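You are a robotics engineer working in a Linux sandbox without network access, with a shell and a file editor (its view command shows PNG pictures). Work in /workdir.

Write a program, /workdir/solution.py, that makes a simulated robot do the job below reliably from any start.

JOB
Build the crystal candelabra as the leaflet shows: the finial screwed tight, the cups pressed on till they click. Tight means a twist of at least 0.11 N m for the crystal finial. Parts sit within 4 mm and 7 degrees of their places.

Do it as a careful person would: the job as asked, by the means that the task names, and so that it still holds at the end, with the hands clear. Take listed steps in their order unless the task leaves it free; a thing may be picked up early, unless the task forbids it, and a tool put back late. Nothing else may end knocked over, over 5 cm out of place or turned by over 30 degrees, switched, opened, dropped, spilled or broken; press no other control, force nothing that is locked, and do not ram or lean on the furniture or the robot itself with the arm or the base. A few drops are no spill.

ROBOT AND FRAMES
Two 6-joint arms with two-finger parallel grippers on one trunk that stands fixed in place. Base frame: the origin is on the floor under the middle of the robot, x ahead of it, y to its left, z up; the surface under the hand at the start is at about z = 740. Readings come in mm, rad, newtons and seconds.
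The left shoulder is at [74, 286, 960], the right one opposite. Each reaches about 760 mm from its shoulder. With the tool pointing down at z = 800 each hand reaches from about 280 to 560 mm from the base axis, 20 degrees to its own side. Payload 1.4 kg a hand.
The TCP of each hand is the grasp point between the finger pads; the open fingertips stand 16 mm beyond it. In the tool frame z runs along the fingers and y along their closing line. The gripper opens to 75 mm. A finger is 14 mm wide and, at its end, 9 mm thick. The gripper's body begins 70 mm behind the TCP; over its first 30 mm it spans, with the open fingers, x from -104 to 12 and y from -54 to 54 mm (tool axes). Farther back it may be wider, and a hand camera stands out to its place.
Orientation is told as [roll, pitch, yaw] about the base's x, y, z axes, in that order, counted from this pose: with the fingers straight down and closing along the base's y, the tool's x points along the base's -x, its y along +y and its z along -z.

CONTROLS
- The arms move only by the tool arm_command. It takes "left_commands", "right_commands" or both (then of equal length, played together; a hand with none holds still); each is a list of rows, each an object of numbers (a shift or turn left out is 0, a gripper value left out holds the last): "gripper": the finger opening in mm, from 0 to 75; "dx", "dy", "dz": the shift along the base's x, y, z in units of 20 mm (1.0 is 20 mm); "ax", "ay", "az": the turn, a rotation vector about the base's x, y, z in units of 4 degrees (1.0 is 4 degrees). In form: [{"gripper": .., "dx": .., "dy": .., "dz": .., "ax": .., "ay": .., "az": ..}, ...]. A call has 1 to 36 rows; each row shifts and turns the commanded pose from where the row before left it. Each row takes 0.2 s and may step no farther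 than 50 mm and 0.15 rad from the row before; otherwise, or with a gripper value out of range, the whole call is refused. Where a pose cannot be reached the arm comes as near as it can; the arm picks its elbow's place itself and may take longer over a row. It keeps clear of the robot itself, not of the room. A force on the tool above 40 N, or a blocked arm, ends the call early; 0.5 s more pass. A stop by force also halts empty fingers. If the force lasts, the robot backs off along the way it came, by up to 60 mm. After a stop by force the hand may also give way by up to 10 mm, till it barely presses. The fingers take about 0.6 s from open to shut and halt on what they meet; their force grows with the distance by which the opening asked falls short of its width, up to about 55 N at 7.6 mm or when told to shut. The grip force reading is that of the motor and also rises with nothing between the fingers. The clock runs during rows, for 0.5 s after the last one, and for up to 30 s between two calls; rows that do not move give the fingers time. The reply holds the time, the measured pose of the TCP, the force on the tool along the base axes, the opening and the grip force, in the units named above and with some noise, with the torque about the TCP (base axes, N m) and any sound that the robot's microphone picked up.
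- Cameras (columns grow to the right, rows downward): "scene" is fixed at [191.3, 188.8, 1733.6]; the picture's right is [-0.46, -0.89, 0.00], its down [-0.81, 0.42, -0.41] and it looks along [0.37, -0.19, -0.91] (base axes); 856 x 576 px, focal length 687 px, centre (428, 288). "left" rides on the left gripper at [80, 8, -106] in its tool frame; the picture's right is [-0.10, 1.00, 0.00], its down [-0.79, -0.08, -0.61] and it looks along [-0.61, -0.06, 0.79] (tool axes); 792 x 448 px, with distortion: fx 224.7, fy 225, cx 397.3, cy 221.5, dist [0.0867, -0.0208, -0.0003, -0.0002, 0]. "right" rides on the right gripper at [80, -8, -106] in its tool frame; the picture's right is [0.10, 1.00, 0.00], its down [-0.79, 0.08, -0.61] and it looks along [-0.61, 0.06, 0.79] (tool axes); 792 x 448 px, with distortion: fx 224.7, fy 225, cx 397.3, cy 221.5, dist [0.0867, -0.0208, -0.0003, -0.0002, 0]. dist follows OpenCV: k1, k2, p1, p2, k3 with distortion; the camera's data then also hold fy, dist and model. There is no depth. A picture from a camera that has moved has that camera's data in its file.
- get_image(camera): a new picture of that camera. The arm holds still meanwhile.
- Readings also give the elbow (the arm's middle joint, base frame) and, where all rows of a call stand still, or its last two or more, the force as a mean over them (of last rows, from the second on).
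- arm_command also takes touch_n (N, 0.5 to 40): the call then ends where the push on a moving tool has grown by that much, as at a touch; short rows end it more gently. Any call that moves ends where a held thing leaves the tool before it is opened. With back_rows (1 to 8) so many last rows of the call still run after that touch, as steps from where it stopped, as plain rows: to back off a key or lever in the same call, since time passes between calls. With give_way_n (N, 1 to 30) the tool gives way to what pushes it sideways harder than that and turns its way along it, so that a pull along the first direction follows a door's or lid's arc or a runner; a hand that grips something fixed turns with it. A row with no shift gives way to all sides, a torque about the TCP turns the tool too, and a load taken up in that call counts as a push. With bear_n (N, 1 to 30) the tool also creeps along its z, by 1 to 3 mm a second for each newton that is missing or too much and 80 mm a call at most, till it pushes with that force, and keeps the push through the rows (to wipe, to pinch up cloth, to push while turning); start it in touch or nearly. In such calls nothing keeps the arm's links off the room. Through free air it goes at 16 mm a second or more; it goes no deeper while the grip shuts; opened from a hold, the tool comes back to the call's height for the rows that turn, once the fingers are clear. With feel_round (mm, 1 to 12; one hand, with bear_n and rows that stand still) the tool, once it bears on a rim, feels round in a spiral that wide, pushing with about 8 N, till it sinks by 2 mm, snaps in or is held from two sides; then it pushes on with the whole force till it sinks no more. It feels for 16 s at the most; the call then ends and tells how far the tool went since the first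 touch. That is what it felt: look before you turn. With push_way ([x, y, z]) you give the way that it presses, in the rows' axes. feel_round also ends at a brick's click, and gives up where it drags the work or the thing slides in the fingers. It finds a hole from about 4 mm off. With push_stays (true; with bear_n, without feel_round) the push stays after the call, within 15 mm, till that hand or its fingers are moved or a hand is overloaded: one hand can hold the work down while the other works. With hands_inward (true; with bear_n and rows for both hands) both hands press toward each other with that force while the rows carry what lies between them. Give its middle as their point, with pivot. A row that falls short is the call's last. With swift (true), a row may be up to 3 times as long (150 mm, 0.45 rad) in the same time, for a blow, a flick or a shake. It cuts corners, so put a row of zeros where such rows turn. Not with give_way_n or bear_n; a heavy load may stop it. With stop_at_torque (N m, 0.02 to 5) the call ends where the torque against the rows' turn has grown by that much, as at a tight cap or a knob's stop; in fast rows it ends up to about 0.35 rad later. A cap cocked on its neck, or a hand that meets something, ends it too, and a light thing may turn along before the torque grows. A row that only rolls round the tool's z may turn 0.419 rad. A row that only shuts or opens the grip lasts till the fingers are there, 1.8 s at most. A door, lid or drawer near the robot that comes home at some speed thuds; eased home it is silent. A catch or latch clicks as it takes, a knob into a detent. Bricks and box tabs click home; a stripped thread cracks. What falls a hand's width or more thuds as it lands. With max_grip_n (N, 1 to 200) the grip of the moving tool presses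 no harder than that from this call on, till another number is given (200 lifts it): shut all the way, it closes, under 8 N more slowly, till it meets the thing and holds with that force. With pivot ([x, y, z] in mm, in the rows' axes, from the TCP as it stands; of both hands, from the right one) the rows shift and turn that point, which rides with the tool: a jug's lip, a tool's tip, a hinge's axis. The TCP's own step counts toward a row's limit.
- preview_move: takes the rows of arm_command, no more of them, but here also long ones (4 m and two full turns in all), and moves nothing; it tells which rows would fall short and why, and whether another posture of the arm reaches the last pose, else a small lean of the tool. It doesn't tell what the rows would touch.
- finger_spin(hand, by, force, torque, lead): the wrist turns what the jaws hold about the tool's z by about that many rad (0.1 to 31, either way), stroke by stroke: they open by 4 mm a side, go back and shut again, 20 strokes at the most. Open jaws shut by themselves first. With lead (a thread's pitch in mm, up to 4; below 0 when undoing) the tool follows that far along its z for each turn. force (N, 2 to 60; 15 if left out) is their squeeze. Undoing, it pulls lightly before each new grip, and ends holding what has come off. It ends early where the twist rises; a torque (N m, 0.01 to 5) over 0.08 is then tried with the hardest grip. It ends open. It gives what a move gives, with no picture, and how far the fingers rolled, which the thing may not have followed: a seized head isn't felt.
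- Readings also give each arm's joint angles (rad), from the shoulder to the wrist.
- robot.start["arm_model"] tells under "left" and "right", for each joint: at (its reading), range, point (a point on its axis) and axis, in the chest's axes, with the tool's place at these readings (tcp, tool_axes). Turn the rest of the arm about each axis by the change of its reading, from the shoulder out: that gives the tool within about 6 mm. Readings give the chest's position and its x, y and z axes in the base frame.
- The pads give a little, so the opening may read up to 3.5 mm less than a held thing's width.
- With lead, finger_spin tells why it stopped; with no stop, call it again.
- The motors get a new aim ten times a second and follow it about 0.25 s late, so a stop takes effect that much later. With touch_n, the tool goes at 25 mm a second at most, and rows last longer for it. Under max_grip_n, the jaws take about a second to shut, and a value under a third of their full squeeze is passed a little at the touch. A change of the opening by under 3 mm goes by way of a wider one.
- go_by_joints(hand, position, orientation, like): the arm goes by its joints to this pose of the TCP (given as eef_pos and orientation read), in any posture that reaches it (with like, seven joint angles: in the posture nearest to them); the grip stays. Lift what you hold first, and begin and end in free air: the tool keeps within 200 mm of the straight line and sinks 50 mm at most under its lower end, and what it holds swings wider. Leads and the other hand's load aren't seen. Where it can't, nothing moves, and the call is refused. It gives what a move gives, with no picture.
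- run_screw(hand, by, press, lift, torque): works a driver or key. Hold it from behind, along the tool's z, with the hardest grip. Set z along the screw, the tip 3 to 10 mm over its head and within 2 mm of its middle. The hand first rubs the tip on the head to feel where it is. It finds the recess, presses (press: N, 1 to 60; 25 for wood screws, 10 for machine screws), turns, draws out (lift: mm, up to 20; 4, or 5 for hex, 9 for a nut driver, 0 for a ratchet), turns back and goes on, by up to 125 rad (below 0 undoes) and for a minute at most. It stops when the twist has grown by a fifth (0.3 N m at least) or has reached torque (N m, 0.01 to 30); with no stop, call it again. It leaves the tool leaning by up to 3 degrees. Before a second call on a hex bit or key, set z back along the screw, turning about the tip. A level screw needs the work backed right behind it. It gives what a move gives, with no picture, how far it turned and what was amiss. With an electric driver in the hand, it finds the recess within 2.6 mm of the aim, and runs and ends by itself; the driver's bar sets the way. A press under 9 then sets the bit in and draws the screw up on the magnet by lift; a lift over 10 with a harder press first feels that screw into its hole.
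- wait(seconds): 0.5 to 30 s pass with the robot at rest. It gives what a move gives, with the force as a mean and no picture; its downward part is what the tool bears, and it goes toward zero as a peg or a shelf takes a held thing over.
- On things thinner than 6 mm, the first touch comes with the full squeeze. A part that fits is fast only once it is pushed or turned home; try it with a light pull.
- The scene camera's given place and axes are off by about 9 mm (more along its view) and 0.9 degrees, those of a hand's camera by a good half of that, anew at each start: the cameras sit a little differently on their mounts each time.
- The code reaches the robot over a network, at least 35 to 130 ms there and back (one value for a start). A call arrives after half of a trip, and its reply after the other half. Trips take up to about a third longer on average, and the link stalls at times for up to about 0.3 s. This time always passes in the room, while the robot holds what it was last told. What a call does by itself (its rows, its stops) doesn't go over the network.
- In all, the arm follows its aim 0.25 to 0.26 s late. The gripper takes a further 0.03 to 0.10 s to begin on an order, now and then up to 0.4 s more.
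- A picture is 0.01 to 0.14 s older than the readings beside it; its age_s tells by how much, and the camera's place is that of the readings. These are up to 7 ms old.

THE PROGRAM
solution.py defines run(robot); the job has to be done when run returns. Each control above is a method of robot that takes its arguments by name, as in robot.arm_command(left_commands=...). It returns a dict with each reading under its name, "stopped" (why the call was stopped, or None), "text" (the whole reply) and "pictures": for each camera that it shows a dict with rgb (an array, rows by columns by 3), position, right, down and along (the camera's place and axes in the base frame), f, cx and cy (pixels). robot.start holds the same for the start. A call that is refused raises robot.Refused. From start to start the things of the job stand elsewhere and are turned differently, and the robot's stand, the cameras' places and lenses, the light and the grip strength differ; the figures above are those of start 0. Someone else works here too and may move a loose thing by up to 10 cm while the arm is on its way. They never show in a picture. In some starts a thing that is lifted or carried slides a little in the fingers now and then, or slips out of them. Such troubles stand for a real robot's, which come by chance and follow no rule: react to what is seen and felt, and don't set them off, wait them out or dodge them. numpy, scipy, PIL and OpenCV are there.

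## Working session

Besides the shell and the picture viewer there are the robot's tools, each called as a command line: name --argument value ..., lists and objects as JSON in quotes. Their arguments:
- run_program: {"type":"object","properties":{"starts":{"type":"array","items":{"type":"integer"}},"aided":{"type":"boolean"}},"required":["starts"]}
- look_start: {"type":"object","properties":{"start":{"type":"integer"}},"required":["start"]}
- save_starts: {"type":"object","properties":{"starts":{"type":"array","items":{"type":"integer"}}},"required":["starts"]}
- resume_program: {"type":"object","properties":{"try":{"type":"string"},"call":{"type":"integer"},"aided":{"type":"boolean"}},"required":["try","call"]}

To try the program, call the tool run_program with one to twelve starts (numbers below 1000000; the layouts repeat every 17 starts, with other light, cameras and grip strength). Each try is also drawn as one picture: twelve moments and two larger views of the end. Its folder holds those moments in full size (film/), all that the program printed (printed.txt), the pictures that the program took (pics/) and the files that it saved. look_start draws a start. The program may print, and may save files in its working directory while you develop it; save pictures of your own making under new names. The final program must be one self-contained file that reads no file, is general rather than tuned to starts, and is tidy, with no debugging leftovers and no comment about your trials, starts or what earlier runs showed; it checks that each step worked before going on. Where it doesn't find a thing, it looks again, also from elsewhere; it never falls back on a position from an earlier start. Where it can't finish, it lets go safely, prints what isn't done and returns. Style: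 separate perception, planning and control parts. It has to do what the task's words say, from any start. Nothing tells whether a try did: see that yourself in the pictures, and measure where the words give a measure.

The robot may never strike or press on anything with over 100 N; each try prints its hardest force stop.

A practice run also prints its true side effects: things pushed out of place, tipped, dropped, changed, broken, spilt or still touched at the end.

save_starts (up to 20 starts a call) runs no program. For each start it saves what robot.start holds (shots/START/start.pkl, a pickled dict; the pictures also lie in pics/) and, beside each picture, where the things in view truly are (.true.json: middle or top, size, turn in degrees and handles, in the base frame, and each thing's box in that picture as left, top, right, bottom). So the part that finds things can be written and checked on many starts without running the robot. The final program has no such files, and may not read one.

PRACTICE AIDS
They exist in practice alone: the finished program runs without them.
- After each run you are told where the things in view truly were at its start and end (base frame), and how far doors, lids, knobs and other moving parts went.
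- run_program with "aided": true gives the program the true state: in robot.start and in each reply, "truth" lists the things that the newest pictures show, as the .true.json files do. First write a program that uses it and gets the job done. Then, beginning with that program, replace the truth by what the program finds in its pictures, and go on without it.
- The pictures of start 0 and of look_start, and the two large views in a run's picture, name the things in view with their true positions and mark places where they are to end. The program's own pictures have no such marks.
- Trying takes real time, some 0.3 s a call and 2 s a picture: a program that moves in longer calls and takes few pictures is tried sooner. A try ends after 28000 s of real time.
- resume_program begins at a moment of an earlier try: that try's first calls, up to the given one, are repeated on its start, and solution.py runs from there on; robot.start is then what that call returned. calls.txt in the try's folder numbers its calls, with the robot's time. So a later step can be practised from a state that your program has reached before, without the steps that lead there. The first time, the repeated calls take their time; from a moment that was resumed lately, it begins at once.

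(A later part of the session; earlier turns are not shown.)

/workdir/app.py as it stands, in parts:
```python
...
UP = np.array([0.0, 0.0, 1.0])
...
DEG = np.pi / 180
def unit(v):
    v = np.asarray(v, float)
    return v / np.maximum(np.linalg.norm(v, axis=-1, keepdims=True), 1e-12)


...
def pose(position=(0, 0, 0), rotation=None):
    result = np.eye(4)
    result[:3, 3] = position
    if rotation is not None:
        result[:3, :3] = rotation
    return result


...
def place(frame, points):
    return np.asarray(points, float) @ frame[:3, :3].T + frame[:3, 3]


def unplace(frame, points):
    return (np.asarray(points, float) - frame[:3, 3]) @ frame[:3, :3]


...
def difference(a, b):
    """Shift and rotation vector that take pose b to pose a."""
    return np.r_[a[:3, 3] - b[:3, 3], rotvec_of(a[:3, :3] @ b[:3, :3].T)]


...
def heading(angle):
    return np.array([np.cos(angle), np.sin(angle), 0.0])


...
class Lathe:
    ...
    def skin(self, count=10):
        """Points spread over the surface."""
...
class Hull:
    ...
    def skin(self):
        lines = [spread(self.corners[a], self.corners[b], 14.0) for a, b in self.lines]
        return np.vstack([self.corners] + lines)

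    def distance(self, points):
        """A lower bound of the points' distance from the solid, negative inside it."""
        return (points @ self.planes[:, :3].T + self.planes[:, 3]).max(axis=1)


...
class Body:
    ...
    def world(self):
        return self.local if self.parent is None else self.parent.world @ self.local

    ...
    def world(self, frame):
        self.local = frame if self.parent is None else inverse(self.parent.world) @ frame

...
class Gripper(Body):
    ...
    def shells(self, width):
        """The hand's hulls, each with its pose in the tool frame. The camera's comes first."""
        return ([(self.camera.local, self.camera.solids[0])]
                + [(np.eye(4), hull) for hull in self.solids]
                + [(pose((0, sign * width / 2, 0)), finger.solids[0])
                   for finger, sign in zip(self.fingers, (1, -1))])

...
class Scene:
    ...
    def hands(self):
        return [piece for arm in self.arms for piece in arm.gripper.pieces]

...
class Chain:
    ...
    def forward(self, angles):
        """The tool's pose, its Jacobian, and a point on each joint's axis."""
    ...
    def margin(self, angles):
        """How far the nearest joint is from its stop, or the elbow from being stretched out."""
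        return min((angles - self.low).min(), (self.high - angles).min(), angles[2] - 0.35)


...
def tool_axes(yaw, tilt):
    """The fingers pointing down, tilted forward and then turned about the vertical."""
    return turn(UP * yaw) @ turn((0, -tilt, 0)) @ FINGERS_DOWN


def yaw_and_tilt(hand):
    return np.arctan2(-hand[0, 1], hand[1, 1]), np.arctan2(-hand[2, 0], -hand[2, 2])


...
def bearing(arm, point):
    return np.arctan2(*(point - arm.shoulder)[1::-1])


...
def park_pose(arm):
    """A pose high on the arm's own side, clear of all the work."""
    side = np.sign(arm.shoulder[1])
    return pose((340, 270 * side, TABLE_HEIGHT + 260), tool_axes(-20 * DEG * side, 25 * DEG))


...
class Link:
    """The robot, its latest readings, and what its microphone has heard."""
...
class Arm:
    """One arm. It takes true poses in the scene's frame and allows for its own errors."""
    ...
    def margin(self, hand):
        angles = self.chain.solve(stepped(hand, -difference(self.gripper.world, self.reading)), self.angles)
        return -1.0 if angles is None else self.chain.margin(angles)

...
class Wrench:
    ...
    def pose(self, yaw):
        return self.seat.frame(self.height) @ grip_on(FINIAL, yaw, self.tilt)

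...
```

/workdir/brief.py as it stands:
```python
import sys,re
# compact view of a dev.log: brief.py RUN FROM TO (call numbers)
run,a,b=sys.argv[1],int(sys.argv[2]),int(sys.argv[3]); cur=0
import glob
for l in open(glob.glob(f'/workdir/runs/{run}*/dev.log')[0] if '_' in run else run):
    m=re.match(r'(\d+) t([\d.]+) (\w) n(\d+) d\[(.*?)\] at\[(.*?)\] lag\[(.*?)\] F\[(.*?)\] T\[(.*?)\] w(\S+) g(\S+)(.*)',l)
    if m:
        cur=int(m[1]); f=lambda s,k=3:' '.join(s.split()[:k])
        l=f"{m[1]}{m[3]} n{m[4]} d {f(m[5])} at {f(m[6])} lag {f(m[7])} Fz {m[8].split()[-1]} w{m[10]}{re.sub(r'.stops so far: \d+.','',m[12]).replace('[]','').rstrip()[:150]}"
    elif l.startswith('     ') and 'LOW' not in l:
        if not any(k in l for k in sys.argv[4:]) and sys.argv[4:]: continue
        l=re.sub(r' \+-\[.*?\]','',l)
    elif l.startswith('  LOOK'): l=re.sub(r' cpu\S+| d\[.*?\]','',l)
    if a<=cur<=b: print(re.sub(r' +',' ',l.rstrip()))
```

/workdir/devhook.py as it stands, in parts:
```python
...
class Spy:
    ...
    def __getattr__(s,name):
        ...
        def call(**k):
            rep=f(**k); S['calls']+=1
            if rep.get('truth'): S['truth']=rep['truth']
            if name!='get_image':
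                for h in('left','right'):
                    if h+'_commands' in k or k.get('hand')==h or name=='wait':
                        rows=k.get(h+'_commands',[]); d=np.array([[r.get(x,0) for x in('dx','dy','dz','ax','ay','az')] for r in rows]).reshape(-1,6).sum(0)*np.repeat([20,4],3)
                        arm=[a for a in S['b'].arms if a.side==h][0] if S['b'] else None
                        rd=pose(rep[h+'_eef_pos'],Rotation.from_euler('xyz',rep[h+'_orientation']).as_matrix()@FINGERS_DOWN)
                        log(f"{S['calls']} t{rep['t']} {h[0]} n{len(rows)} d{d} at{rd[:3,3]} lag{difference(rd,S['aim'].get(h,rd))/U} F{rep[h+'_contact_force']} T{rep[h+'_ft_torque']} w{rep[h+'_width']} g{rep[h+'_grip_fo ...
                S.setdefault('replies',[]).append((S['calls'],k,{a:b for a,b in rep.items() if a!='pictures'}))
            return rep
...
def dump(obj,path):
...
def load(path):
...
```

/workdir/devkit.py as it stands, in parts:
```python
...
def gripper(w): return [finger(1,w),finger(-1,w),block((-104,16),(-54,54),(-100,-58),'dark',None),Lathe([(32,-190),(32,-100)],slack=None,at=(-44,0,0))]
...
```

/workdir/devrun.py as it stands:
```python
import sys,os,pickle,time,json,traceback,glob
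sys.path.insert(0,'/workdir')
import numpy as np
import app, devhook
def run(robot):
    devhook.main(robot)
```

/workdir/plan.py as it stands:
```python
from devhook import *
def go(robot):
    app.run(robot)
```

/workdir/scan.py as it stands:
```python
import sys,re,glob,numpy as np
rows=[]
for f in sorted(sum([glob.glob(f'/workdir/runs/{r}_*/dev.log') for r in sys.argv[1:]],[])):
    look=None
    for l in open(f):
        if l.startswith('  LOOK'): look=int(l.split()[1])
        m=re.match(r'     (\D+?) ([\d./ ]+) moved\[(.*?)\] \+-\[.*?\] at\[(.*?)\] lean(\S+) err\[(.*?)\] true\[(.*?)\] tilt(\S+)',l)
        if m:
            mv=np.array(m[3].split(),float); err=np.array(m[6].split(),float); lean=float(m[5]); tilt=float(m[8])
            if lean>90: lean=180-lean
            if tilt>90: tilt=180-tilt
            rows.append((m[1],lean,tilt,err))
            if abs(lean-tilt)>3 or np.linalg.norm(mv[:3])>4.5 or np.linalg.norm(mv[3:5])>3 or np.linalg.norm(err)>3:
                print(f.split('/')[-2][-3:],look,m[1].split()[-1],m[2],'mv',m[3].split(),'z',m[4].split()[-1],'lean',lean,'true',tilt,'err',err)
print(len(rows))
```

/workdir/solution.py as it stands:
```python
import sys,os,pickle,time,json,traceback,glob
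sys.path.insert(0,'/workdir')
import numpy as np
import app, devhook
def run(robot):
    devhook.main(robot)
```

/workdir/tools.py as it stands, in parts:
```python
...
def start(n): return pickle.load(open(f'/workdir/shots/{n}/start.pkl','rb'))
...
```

```bash
cd /workdir && sed -i 's/if abs(lean-tilt)>3 or np.linalg.norm(mv\[:3\])>4.5 or np.linalg.norm(mv\[3:5\])>3 or np.linalg.norm(err)>3:/if float(m[4].split()[-1])>765 and (abs(lean-tilt)>3 or abs(mv[2])>3.5 or np.linalg.norm(mv[3:5])>3 or 3<abs(err[2])<10):/' scan.py && python3 scan.py 029 032 | sed "s/', '/ /g; s/'//g; s/  */ /g" | cut -c1-170 | awk '{k=$1" "$3; c[k]++; if(c[k]<=3) print}' | head -60
```

```text
109 102 candle 0.82/27 mv [-0.9 -0.2 0. -0.2 -0.1 -0.] z 768.7 lean 1.1 true 1.0 err [-0. -0.3 -9.6]
112 30 crown 0.72/260 mv [0.3 0.5 -0. 0.2 -0.1 -0.5] z 874.5 lean 0.4 true 0.0 err [-0.6 1.5 -3.1]
112 34 crown 0.71/279 mv [1.2 0.1 0.4 0.4 0.4 -9.2] z 874.2 lean 0.2 true 0.0 err [ 3.4 3.4 -3.3]
112 58 cup 0.71/16 0.74/115 mv [-2.5 -0.4 0.6 -0.3 8.4 0.3] z 931.4 lean 8.0 true 2.0 err [-0.2 0.4 1. ]
112 59 cup 0.76/12 0.72/115 mv [0.5 0.1 -0.4 -0.2 0.1 0.] z 919.7 lean 0.5 true 9.0 err [1.6 0.6 0.4]
112 60 cup 0.76/31 0.75/116 mv [1.2 1.8 -0.2 4.9 -4.2 0.3] z 921.6 lean 4.8 true 8.0 err [ 1.3 0.4 -0.8]
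112 89 candle 0.67/75 mv [5.1 -2.9 -0.7 -4. -7.2 -0.] z 798.4 lean 6.6 true 2.0 err [-0.3 3.2 -1.3]
112 90 candle 0.61/25 0.64/95 mv [-2.6 -1.2 1.9 0.1 1.6 -0.] z 949.2 lean 2.9 true 10.0 err [-2.2 -1.6 0.9]
112 91 candle 0.61/25 0.69/95 mv [0.3 -0. -0.2 -0.2 0.1 0.] z 939.6 lean 1.2 true 8.0 err [-1.7 -1.4 0.3]
113 28 spacer 0.72/67 mv [0.5 -1. 3.6 -0.4 -0.6 0.] z 775. lean 0.7 true 0.0 err [1. 0.2 3.4]
113 106 candle 0.71/100 mv [4.1 -0. 0.4 -0.2 -7.3 -0.] z 798.7 lean 6.4 true 1.0 err [-4.8 0.7 0.2]
113 107 candle 0.47/29 0.76/98 mv [0.9 0.9 -1.6 -0.1 0. 0.] z 943. lean 0.7 true 9.0 err [-0.1 -2.4 -1.2]
113 108 candle 0.53/29 0.71/105 mv [-1.1 -1.1 1.2 -0.1 0.2 0.] z 935.5 lean 0.8 true 9.0 err [-1.1 -3.4 0.3]
115 7 bead 0.81/79 0.81/20 mv [0.5 -0.3 -8.8 0.1 0.2 -0.] z 940.8 lean 0.1 true 1.0 err [ 0.5 0.4 -0.3]
115 60 cup 0.73/13 0.79/95 mv [-1.2 -0.9 0.3 -2.8 7.2 0.1] z 928.1 lean 7.5 true 0.0 err [ 0.7 0.4 -0.2]
115 61 cup 0.56/13 0.72/97 mv [-0.4 -0.2 0.1 0.4 0.1 0.] z 912.3 lean 0.4 true 8.0 err [0. 0.2 0.2]
115 62 cup 0.65/31 0.73/100 mv [0.3 1.2 -1. 1.2 2.1 0.] z 916.9 lean 2.9 true 6.0 err [ 0.8 -0.5 -1.3]
119 93 candle 0.57/24 mv [-5.6 -1.9 0.5 -2.6 7.7 -0.] z 775.3 lean 7.9 true 1.0 err [-0.1 -0.2 -7.2]
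119 94 candle 0.55/26 0.77/72 mv [7.1 2. 8.6 5.1 -16.4 0.1] z 959.1 lean 17.4 true 8.0 err [-4.4 -3.3 -2.3]
119 95 candle 0.78/25 0.76/65 mv [-3.6 -1.2 1. -2.8 7.5 0.] z 939.2 lean 7.0 true 8.0 err [-0.2 -1.3 -0.2]
121 83 candle 0.73/70 mv [7. 1.4 -4.1 1.7 -7.7 0.2] z 792.9 lean 7.3 true 1.0 err [-6.5 -4.2 -4.4]
121 84 candle 0.76/82 mv [-1.3 -0.4 4.3 0.2 0.4 -0.] z 805.6 lean 1.2 true 8.0 err [-9.4 -0.8 -0.2]
1337
```

```bash
cd /workdir && python3 brief.py 032_start113 9 66 bead | cut -c1-200; echo; python3 brief.py 032_start115 12 24 bead | cut -c1-200
```

```text
9l n9 d 27.1 195.8 -137.7 at 393.5 296.3 830.6 lag 0.7 0.6 2.2 Fz 1.0 w59.1
## pick crystal ball bead [392. 287.5 747.2] lean 0 left [-14.2 45.9]
 LOOK 5 l q0.70/1056
 crystal ball bead 0.82/81 moved[ 0.3 0.3 -0. 0. 0. 0. ] at[392.3 287.8 747.2] lean0.0 err[ 2.7 0.7 -0. ] true[390.0, 295.0, 765.0] tilt0 yaw-90.0
11l n7 d -6.9 1.5 -51. at 387.1 297.4 779.6 lag 1.2 0.2 2.2 Fz 2.5 w59.1
12l n2 d 5. -1.1 -1.1 at 389.4 296.5 775.7 lag -1.5 0.3 -0.6 Fz 0.8 w59.1
13l n1 d 0. 0. 0. at 391.6 296.5 776.4 lag 0.7 0.3 0.1 Fz 0.7 w38.0 {'max_grip_n': 25}
14l n5 d 3.1 0.7 28.3 at 392. 297.3 800.8 lag -2. 0.5 -3.8 Fz -1.3 w38.0
 LOOK 6 l q0.71/781
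 crystal ball bead 0.79/87 moved[-0.7 0.1 -1.7 0.1 0.3 -0. ] at[392.6 288.9 770.7] lean0.5 err[ 3.4 0.8 -0.4] true[390.0, 296.0, 789.0] tilt0 yaw-89.0
16r n6 d 7.4 30.6 49.3 at 371.9 -82. 1012.8 lag 1.2 -0.7 -0.9 Fz 2.5 w74.9
17l n27 d 103.9 -312.2 171.6 at 391.3 298.4 986. lag -106.6 313.7 9.8 Fz 0.2 w11.8 stopped in row 10 (left hand): the held thing left the tool; the commanded pose is now the measured one ['heard: thud
## A step did not work: the left hand stopped: stopped in row 10 (left hand): the held thing left the tool; the commanded pose is now the measured one.
18l n0 d 0. 0. 0. at 391.4 298.5 984.1 lag -106.5 313.8 7.9 Fz 0.4 w0.5 {'seconds': 0.5}
18r n0 d 0. 0. 0. at 371.7 -82.6 1012.7 lag 1. -1.3 -1. Fz -0.1 w74.9 {'seconds': 0.5}
19l n1 d 0. 0. 0. at 391.1 298.2 983.2 lag -0.2 -0.2 -2.8 Fz -1.2 w51.3
20l n7 d 66.5 -5.4 -48. at 458.3 293.8 936.3 lag 0.5 0.8 -1.7 Fz -1.0 w20.3
 LOOK 7 l q0.68/925
22r n7 d -30.6 -182.6 -7.4 at 343.4 -264.3 1004.4 lag 3.3 -0.4 -1.9 Fz 0.1 w74.9
23l n10 d -112.6 -268.3 4.1 at 343.8 25.5 941.2 lag -1.4 0.8 -0.9 Fz -0.2 w20.3
 LOOK 8 l q0.71/831
25l n8 d 152.4 135.2 36. at 496.8 158.6 977.4 lag -0.8 -1.2 -0.7 Fz -1.9 w20.3
 LOOK 9 l q0.68/840
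27r n6 d 122. -42.6 -62.5 at 462.9 -308. 944.7 lag 0.8 -1.5 0.9 Fz -0.5 w19.4
 LOOK 10 r q0.71/1107
29r n10 d -116.9 268.9 -2.2 at 345.3 -39.5 940.4 lag 0.1 -1.9 -1.2 Fz 0.3 w19.4
 LOOK 11 r q0.69/945
31r n8 d 150.4 -136.5 37.3 at 496. -174.1 979.5 lag 0.4 -0. 0.6 Fz -2.8 w19.4
 LOOK 12 r q0.65/888
 LOW rack@534,-241:0.43/177
## stock [] [('bead', [418.0, 301.0, 747.0], 0)]
33l n9 d -83.7 150.8 -146.1 at 415.4 310.9 831.6 lag 1.6 0.2 -0.5 Fz 1.6 w59.6
## pick crystal ball bead [418.1 300.7 747.2] lean 0 left [ 0.2 45.2]
 LOOK 13 l q0.68/809
 crystal ball bead 0.68/76 moved[ -3.8 -11.3 8.1 -27.2 43.7 59.6] at[414.3 289.4 755.2] lean49.0 err[ 4.1 0.6 -0.8] true[416.0, 308.0, 768.0] tilt48 yaw-93.0
## A step did not work: the crystal ball bead has been moved.
35l n0 d 0. 0. 0. at 415.3 311. 831.6 lag 1.5 0.3 -0.5 Fz 1.2 w59.6 {'seconds': 0.5}
35r n0 d 0. 0. 0. at 496.5 -174.6 980. lag 0.9 -0.5 1.1 Fz -0.6 w19.4 {'seconds': 0.5}
36l n12 d -1.2 0.2 -10.1 at 411.9 311.6 819.6 lag -0.8 0.7 -2.3 Fz -0.2 w59.6
## pick crystal ball bead [414.3 289.4 755.2] lean 49 left [63.9 -4.5]
 LOOK 14 l q0.74/624
 crystal ball bead 0.76/66 moved[ -5. 1.8 -0. -0. 0. -15.2] at[409.3 291.2 755.2] lean49.0 err[ 1.9 0.5 -0.8] true[416.0, 308.0, 768.0] tilt48 yaw-93.0
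38l n11 d -2.7 -1.4 -51.9 at 412.3 309.8 769.1 lag 2.4 0.3 -0.9 Fz -0.3 w59.6
39l n1 d 0. 0. 0. at 410.1 310.2 767.2 lag 0.2 0.7 -2.8 Fz -0.6 w38.5 {'max_grip_n': 25}
40l n5 d 2.1 1.1 26.7 at 409.2 310.5 788. lag -2.9 -0.1 -8.8 Fz -1.2 w38.5
 LOOK 15 l q0.73/614
 crystal ball bead 0.82/80 moved[-0.3 -0.5 0.2 -0. 0.3 -0. ] at[406.4 292.5 775.4] lean49.8 err[ 2.1 0.9 -0.8] true[413.0, 309.0, 788.0] tilt49 yaw-99.0
42r n6 d -123.5 91.9 35.8 at 374.4 -82.8 1013.1 lag 2.3 -0.6 -1.6 Fz 1.1 w75.4
43l n29 d 83.7 -322.8 182.7 at 493.7 -8.7 975.6 lag -2. 3.5 -3.9 Fz 1.3 w37.8
 LOOK 16 l q0.75/789 r q0.74/772
 crystal ball bead 0.80/79 0.81/17 moved[-0.1 -0.2 -0.2 -0.1 0.1 0. ] at[494.5 -8. 946.1] lean0.8 err[-0.3 0.6 -0.1] true[495.0, -1.0, 964.0] tilt0 yaw162.0
46l n2 d -2.3 -2.2 -13.5 at 492.7 -12.7 963.9 lag -0.7 1.7 -2.1 Fz -0.6 w37.8
 LOOK 17 l q0.76/834 r q0.74/772
 crystal ball bead 0.80/80 0.81/17 moved[-0.4 0.3 0.1 -0. 0. -0. ] at[493.1 -12.1 934.4] lean0.7 err[0.3 0.5 0.3] true[493.0, -5.0, 952.0] tilt0 yaw162.0
## enter
49l n2 d 4.8 0.3 0.3 at 495.4 -12.8 961.2 lag -2.8 1.3 -5.1 Fz -0.9 w37.8
50l n2 d -0.5 1.8 -3.3 at 496.2 -12.5 958.7 lag -1.5 -0.2 -4.3 Fz -0.4 w37.8
51l n2 d -1. 0.9 2.1 at 496. -12.1 958.7 lag -0.7 -0.7 -6.3 Fz 0.0 w37.8
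52l n2 d -0.5 0.3 -5.5 at 495.2 -11.8 956.7 lag -1. -0.6 -2.8 Fz -0.3 w37.8
53l n2 d 1.7 -1.5 -0.3 at 495.7 -12.5 955.3 lag -2.2 0.1 -3.9 Fz -0.2 w37.8
54l n2 d -0.1 -0.2 -3. at 495.8 -12.3 952.3 lag -2. 0.5 -3.9 Fz -1.7 w37.8
## entered [ 0. 0.2 -4.3]
55l n8 d -2.9 0.5 -38.3 at 495.2 -12.6 935. lag 0.3 -0.3 17.1 Fz 0.5 w37.8 ['left hand out of reach, approached as far as the arm can: row 5 (row 5: the arm would meet the other arm; short by 6.0 mm a
## A step did not work: the left hand stopped: left hand out of reach, approached as far as the arm can: row 5 (row 5: the arm would meet the other arm; short by 6.0 mm and 0.0 rad).
56l n0 d 0. 0. 0. at 495.2 -12.6 934.9 lag 0.3 -0.3 17. Fz 0.5 w37.8 {'seconds': 0.5}
56r n0 d 0. 0. 0. at 373.2 -82.8 1011.9 lag 1.1 -0.6 -2.8 Fz 0.0 w75.4 {'seconds': 0.5}
57l n8 d -0.4 0.8 47.2 at 495.3 -11.8 973.5 lag 0.5 -0. -8.7 Fz -0.8 w37.8
58l n21 d -168. 307.5 -30. at 328.2 295.9 951.8 lag 1.4 0.2 -0.3 Fz 0.8 w37.8
 LOOK 18 l q0.67/668
 LOW bead@323,286:0.32/80
60l n8 d 106.7 -105.4 -33.1 at 434. 190.9 917.6 lag 0.5 0.5 -1.5 Fz 0.1 w37.8
 LOOK 19 l q0.67/607
 LOW bead@429,183:0.35/80
62l n16 d -105.1 -54.2 -7.1 at 330.7 136.1 909.9 lag 2.3 -0.1 -2.1 Fz 0.3 w37.8
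 LOOK 20 l q0.67/757
 LOW bead@323,141:0.26/80
64r n9 d -49.3 -226.1 -63.2 at 325.4 -308.9 952.6 lag 2.6 -0.6 1.1 Fz -1.1 w19.9
 LOOK 21 r q0.70/742
66r n6 d 113.9 105.3 -32.5 at 436.3 -204.4 920.3 lag -0.5 -1.4 1.3 Fz -0.9 w19.9
 LOOK 22 r q0.73/806

12l n2 d 5.4 -1.3 -1.2 at 389.3 296.4 770.8 lag -2.2 1.3 0.1 Fz 1.8 w59.1
13l n2 d -0.1 -0.6 -1.8 at 391. 295.2 769.5 lag -0.4 0.7 0.6 Fz 1.3 w59.1
14l n2 d -2.8 1.3 0.3 at 388.6 296.2 768.5 lag -0. 0.4 -0.7 Fz -1.5 w59.1
15l n1 d 0. 0. 0. at 388.1 295.5 768.3 lag -0.5 -0.3 -0.9 Fz 0.4 w37.8 {'max_grip_n': 25}
16l n5 d 1.7 0. 26.9 at 385.9 295.7 792.8 lag -4.4 -0.2 -3.2 Fz -1.7 w37.8
 LOOK 6 l q0.75/774
 crystal ball bead 0.83/77 moved[-1.1 0.3 -0.9 0. 0.2 -0. ] at[386.8 293.7 772.4] lean0.9 err[-1.6 -0.9 0.2] true[387.0, 295.0, 789.0] tilt1 yaw-89.0
18r n6 d 7.1 33.3 49.9 at 371.1 -86. 1006.8 lag 1.2 -3.2 -1.2 Fz -1.6 w74.9
19l n25 d 107.6 -304.8 179.2 at 494.3 -5.6 973.5 lag -3.6 3.3 -1.8 Fz -0.8 w37.8
 LOOK 7 l q0.77/789 r q0.73/790
 crystal ball bead 0.81/79 0.81/20 moved[ 0.5 -0.3 -8.8 0.1 0.2 -0. ] at[497.7 -3.8 940.8] lean0.1 err[ 0.5 0.4 -0.3] true[495.0, -4.0, 958.0] tilt1 yaw-111.0
22l n1 d -4.4 1.9 -1.1 at 493. -5.2 971.9 lag -0.6 1.8 -2.3 Fz 1.2 w37.8
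23l n2 d 2.4 -2.7 -4.4 at 493.1 -6. 970.7 lag -2.8 3.7 1. Fz -0.8 w37.8
24l n2 d 1. -0.8 -2.9 at 493.8 -6.7 964.6 lag -3.1 3.8 -2.3 Fz -0.3 w37.8
```

```bash
cd /workdir && export OMP_NUM_THREADS=1 OPENBLAS_NUM_THREADS=1; ls runs/032_start113/*trouble*; cat > t15.py <<'EOF'
from devhook import *
b=load(sys.argv[1]); L,R=b.arms
for a in b.arms:
    print(a.side,a.gripper.position,np.degrees(yaw_and_tilt(a.gripper.world)),'pts',a.chain.forward(a.angles)[2].round())
for a,o in ((L,R),(R,L)):
    sk=o.skin(o.gripper.world); n=len(place(o.gripper.world,o.gripper.skin(o.width)))
    for i,(frame,hull) in enumerate(a.gripper.shells(a.width)):
        d=hull.distance(unplace(a.gripper.world@frame,sk)); print(a.side,i,'to hand',d[:n].min().round(),'at',unplace(o.gripper.world,sk[d[:n].argmin()]),'to forearm',d[n:].min().round())
    print(unplace(a.gripper.world,a.chain.forward(a.angles)[2]).round())
EOF
python3 t15.py runs/032_start113/state_55_trouble.pkl
```

```text
runs/032_start113/state_17_trouble.pkl
runs/032_start113/state_34_trouble.pkl
runs/032_start113/state_55_trouble.pkl
left [494.  -11.6 925.3] [-34.7  42.8] pts [[  60.  300.  919.]
 [  76.  288.  960.]
 [ 180.  209. 1190.]
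 [ 376.   61. 1135.]
 [ 440.   12. 1111.]
 [ 439.   16. 1058.]]
right [ 370.4  -95.4 1003.2] [32.9 34.9] pts [[  60. -300.  919.]
 [  76. -288.  960.]
 [  74. -290. 1224.]
 [ 279. -142. 1229.]
 [ 341.  -97. 1195.]
 [ 334. -104. 1143.]]
left 0 to hand 82.0 at [-31.1  50.3 -12.2] to forearm 232.0
left 1 to hand 49.0 at [-31.1  50.3 -12.2] to forearm 176.0
left 2 to hand 37.0 at [-104.   54.  -62.] to forearm 179.0
left 3 to hand 63.0 at [-104.    46.3  -62. ] to forearm 199.0
left 4 to hand 107.0 at [-104.    15.4  -62. ] to forearm 239.0
left 5 to hand 62.0 at [-21.9  48.1  -1.8] to forearm 186.0
[[ 396.    9. -359.]
 [ 353.    8. -375.]
 [ 102.    2. -455.]
 [ -41.   -9. -247.]
 [ -84.  -12. -175.]
 [ -46.   -9. -138.]]
right 0 to hand 129.0 at [  -8.   -36.  -268.1] to forearm 118.0
right 1 to hand 31.0 at [ -46.6  -36.  -201.8] to forearm 55.0
right 2 to hand 54.0 at [ -51.7  -36.  -215.4] to forearm 73.0
right 3 to hand 91.0 at [  -8.  -36. -195.] to forearm 99.0
right 4 to hand 39.0 at [ -80.   -36.  -253.5] to forearm 46.0
right 5 to hand 66.0 at [ -37.6  -54.  -100. ] to forearm 146.0
[[ 353.   -3. -144.]
 [ 313.   -2. -166.]
 [ 164.   -2. -384.]
 [ -45.   11. -244.]
 [ -88.   14. -172.]
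 [ -50.   12. -135.]]
```

```bash
cd /workdir && ls runs/032_start113/film | head -20; python3 - <<'EOF'
import cv2,numpy as np
a=cv2.imread('runs/032_start113/looks/017.jpg'); cv2.imwrite('tmp/a.png',cv2.resize(a,None,fx=.6,fy=.6,interpolation=cv2.INTER_AREA))
EOF
```

```text
00_0s.png
01_67s.png
02_110s.png
03_162s.png
04_233s.png
05_290s.png
06_404s.png
07_505s.png
08_702s.png
09_973s.png
10_1080s.png
11_1224s.png
```

View /workdir/tmp/a.png

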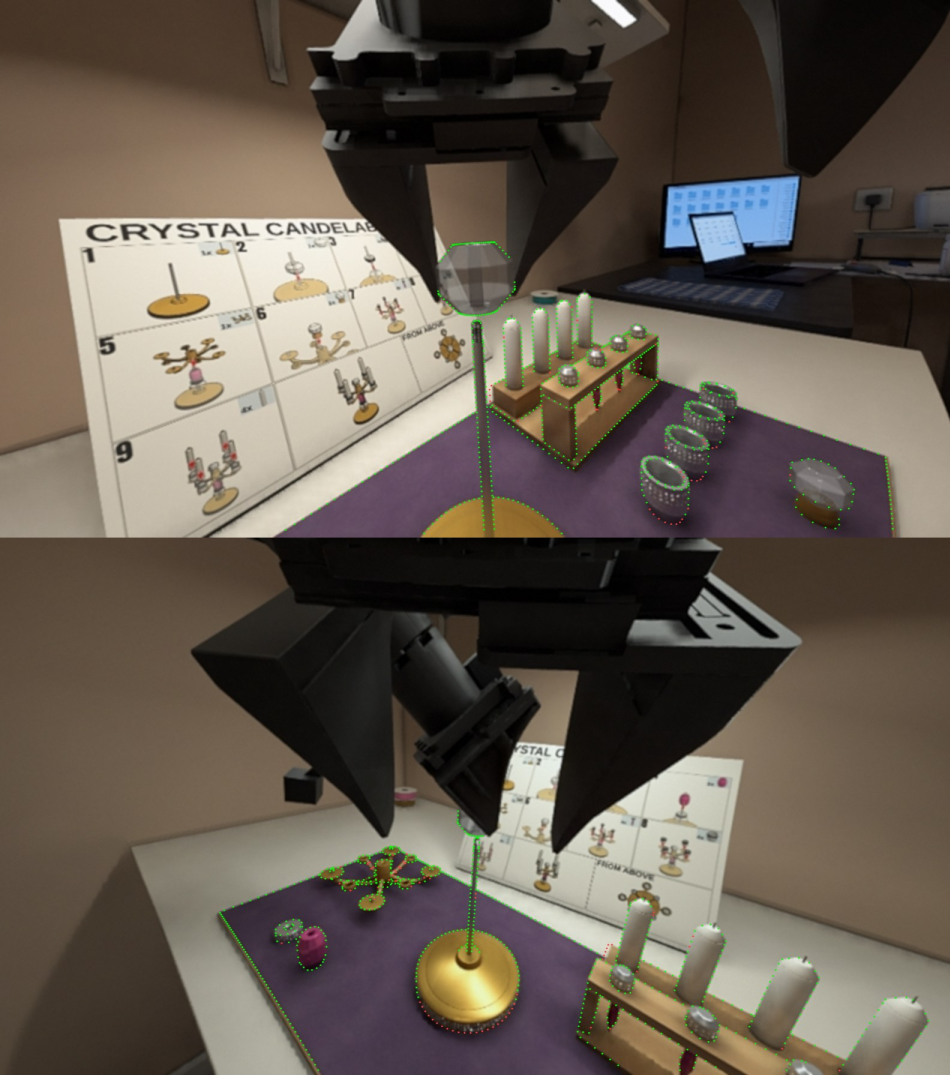

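```bash
cd /workdir && cat > plan.py <<'EOF'
from devhook import *
def go(robot):
    robot=robot.r
    link=Link(robot); arms=[Arm(link,s) for s in('left','right')]; rng=np.random.default_rng(1); out=[]
    def rows(poses,a):
        return [dict(zip(('dx','dy','dz','ax','ay','az'),map(float,difference(q,p)/np.repeat([20,4*DEG],3)))) for p,q in zip([a.reading]+poses,poses)]
    def gap(hands,width=75):
        best=1e9
        for i in (0,1):
            sk=arms[1-i].skin(hands[1-i],width)
            for frame,hull in arms[i].gripper.shells(width): best=min(best,hull.distance(unplace(hands[i]@frame,sk)).min())
        return best
    n=0
    while n<260:
        i=rng.integers(2); w,o=arms[i],arms[1-i]
        T=np.array([495+rng.uniform(-90,90),rng.uniform(-90,90),rng.uniform(900,1000)])
        W=pose(T,tool_axes(bearing(w,T)+rng.uniform(-65,65)*DEG,rng.uniform(28,55)*DEG))
        yaw=bearing(o,T)+rng.uniform(-60,60)*DEG; ax=tool_axes(yaw,rng.uniform(25,35)*DEG); up=rng.uniform(20,80)
        way=unit(heading(yaw)+unit((T-o.shoulder)*(1,1,0))*.3+np.array([0,np.sign(w.shoulder[1]),0])*.7)
        if w.margin(W)<.05: continue
        path=[pose(T+UP*up-way*d,ax) for d in np.arange(330,30,-5.)]
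        order=lambda a,b:(a,b) if i==0 else (b,a)
        gaps=[gap(order(W,p)) for p in path[::3]]
        k=next((3*k for k,g in enumerate(gaps) if g<5),None)
        if k is None or k<24: continue
        path=path[max(0,k-30):k+1]
        if min(o.margin(p) for p in path[::5])<.05: continue
        mine=[park_pose(w)]*2+[W]*(len(path)+1); other=[park_pose(o),path[0],path[0]]+path
        try: rep=robot.preview_move(**{w.side+'_commands':rows(mine,w),o.side+'_commands':rows(other,o)})
        except robot.Refused as e: print('refused',e); break
        text=rep['text'] if isinstance(rep,dict) else str(rep)
        if n<3: print(text[:700])
        out.append((i,W,path,text,[gap(order(W,p)) for p in path])); n+=1
    pickle.dump((out,{k:v for k,v in robot.start.items() if k!='pictures'},robot.start),open('preview.pkl','wb'))
EOF
```

```text
(no output)
```

run_program --starts '[0]' --aided true

```text
start 0: the program ran to its end; ended at 441 s after 260 calls; force stops 0; side effects: none; picture: runs/033_start0/film.png
truly, at the start (base frame, mm): candelabra foot middle [495.0, -5.0, 838.0], turned -90.0 degrees; crystal ball bead middle [390.0, 295.0, 765.0], turned -90.0 degrees; rhinestone spacer middle [390.0, 220.0, 754.0], turned -90.0 degrees; pink barrel bead middle [390.0, 150.0, 770.0], turned -90.0 degrees; candelabra crown middle [540.0, 230.0, 770.0], turned -45.0 degrees; pink crystal drop middle [535.0, -150.0, 797.0], turned -90.0 degrees; white taper candle middle [610.0, -150.0, 811.0], turned -90.0 degrees; pink crystal drop middle [535.0, -205.0, 797.0], turned -90.0 degrees; white taper candle middle [610.0, -205.0, 811.0], turned -90.0 degrees; pink crystal drop middle [535.0, -260.0, 797.0], turned -90.0 degrees; white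 taper candle middle [610.0, -260.0, 811.0], turned -90.0 degrees; pink crystal drop middle [535.0, -315.0, 797.0], turned -90.0 degrees; white taper candle middle [610.0, -315.0, 811.0], turned -90.0 degrees; crystal finial middle [383.0, -230.0, 767.0], turned 180.0 degrees; candle cup middle [455.0, -150.0, 764.0], turned 180.0 degrees; candle cup middle [455.0, -205.0, 764.0], turned 180.0 degrees
truly, at the end (base frame, mm): candelabra foot middle [495.0, -5.0, 838.0], turned -90.0 degrees; crystal ball bead middle [390.0, 295.0, 765.0], turned -90.0 degrees; rhinestone spacer middle [390.0, 220.0, 754.0], turned -90.0 degrees; pink barrel bead middle [390.0, 150.0, 770.0], turned -90.0 degrees; candelabra crown middle [540.0, 230.0, 770.0], turned -45.0 degrees; pink crystal drop middle [535.0, -150.0, 797.0], turned -90.0 degrees; white taper candle middle [610.0, -150.0, 811.0], turned -90.0 degrees; pink crystal drop middle [535.0, -205.0, 797.0], turned -90.0 degrees; white taper candle middle [610.0, -205.0, 811.0], turned -90.0 degrees; pink crystal drop middle [535.0, -260.0, 797.0], turned -90.0 degrees; white taper candle middle [610.0, -260.0, 811.0], turned -90.0 degrees; pink crystal drop middle [535.0, -315.0, 797.0], turned -90.0 degrees; white taper candle middle [610.0, -315.0, 811.0], turned -90.0 degrees; crystal finial middle [383.0, -230.0, 767.0], turned 180.0 degrees; candle cup middle [455.0, -150.0, 764.0], turned 180.0 degrees; candle cup middle [455.0, -205.0, 764.0], turned 180.0 degrees
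every row is in reach
every row is in reach
every row is in reach
```

```bash
cd /workdir && cat > t16.py <<'EOF'
from devhook import *
import re,collections
out,_,start=pickle.load(open('runs/033_start0/preview.pkl','rb'))
print(collections.Counter(re.sub(r'[\d.]+','N',o[3])[:150] for o in out).most_common(6))
for o in out[:40]:
    if 'other' in o[3]: print(o[3][:500]); break
EOF
python3 t16.py
```

```text
[('every row is in reach', 169), ('left hand would fall short: row N (row N: the arm would meet the other arm; short by N mm and N rad; another posture of the arm reaches the last pose)', 16), ('left hand would fall short: row N, N (row N: the arm would meet the other arm; short by N mm and N rad; another posture of the arm reaches the last po', 9), ('left hand would fall short: row N, N, N (row N: the arm would meet the other arm; short by N mm and N rad; another posture of the arm reaches the last', 9), ('right hand would fall short: row N, N, N, N (row N: the arm would meet the other arm; short by N mm and N rad; no clear posture reaches the last pose ', 5), ('right hand would fall short: row N (row N: the arm would meet the other arm; short by N mm and N rad; no clear posture reaches the last pose from here', 4)]
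right hand would fall short: row 33, 34 (row 33: the arm would meet the other arm; short by 6.0 mm and 0.0 rad; another posture of the arm reaches the last pose)
```

```bash
cd /workdir && ls && wc -l src/*.py && cat plan.py && cat build.py
```

```text
D.json
F.json
__pycache__
app.py
ba.py
brief.py
build.py
devhook.py
devkit.py
devrun.py
dv.py
exp1.py
exp2.py
explib.py
fba.py
keep
keep.sh
kin.py
pics
plan.py
poses.pkl
runs
scan.py
shots
solution.py
src
start0
t1.py
t10.py
t11.py
t12.py
t13.py
t14.py
t15.py
t16.py
t2.py
t3.py
t4.py
t5.py
t6.py
t7.py
t8.py
t9.py
tmp
tools.py
   310 src/10_geometry.py
   193 src/20_kit.py
   281 src/30_fit.py
   184 src/35_find.py
   217 src/38_scene.py
    89 src/40_arm_model.py
   383 src/50_plan.py
   196 src/60_control.py
   410 src/70_job.py
  2263 total
from devhook import *
def go(robot):
    robot=robot.r
    link=Link(robot); arms=[Arm(link,s) for s in('left','right')]; rng=np.random.default_rng(1); out=[]
    def rows(poses,a):
        return [dict(zip(('dx','dy','dz','ax','ay','az'),map(float,difference(q,p)/np.repeat([20,4*DEG],3)))) for p,q in zip([a.reading]+poses,poses)]
    def gap(hands,width=75):
        best=1e9
        for i in (0,1):
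            sk=arms[1-i].skin(hands[1-i],width)
            for frame,hull in arms[i].gripper.shells(width): best=min(best,hull.distance(unplace(hands[i]@frame,sk)).min())
        return best
    n=0
    while n<260:
        i=rng.integers(2); w,o=arms[i],arms[1-i]
        T=np.array([495+rng.uniform(-90,90),rng.uniform(-90,90),rng.uniform(900,1000)])
        W=pose(T,tool_axes(bearing(w,T)+rng.uniform(-65,65)*DEG,rng.uniform(28,55)*DEG))
        yaw=bearing(o,T)+rng.uniform(-60,60)*DEG; ax=tool_axes(yaw,rng.uniform(25,35)*DEG); up=rng.uniform(20,80)
        way=unit(heading(yaw)+unit((T-o.shoulder)*(1,1,0))*.3+np.array([0,np.sign(w.shoulder[1]),0])*.7)
        if w.margin(W)<.05: continue
        path=[pose(T+UP*up-way*d,ax) for d in np.arange(330,30,-5.)]
        order=lambda a,b:(a,b) if i==0 else (b,a)
        gaps=[gap(order(W,p)) for p in path[::3]]
        k=next((3*k for k,g in enumerate(gaps) if g<5),None)
        if k is None or k<24: continue
        path=path[max(0,k-30):k+1]
        if min(o.margin(p) for p in path[::5])<.05: continue
        mine=[park_pose(w)]*2+[W]*(len(path)+1); other=[park_pose(o),path[0],path[0]]+path
        try: rep=robot.preview_move(**{w.side+'_commands':rows(mine,w),o.side+'_commands':rows(other,o)})
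        except robot.Refused as e: print('refused',e); break
        text=rep['text'] if isinstance(rep,dict) else str(rep)
        if n<3: print(text[:700])
        out.append((i,W,path,text,[gap(order(W,p)) for p in path])); n+=1
    pickle.dump((out,{k:v for k,v in robot.start.items() if k!='pictures'},robot.start),open('preview.pkl','wb'))
import glob,sys
src=''.join(open(f).read().rstrip('\n')+'\n\n\n' for f in sorted(glob.glob('/workdir/src/*.py'))).rstrip('\n')+'\n'
open('/workdir/app.py','w').write(src)
if 'final' in sys.argv: open('/workdir/solution.py','w').write(src)
elif 'dev' in sys.argv: open('/workdir/solution.py','w').write(open('/workdir/devrun.py').read())
```

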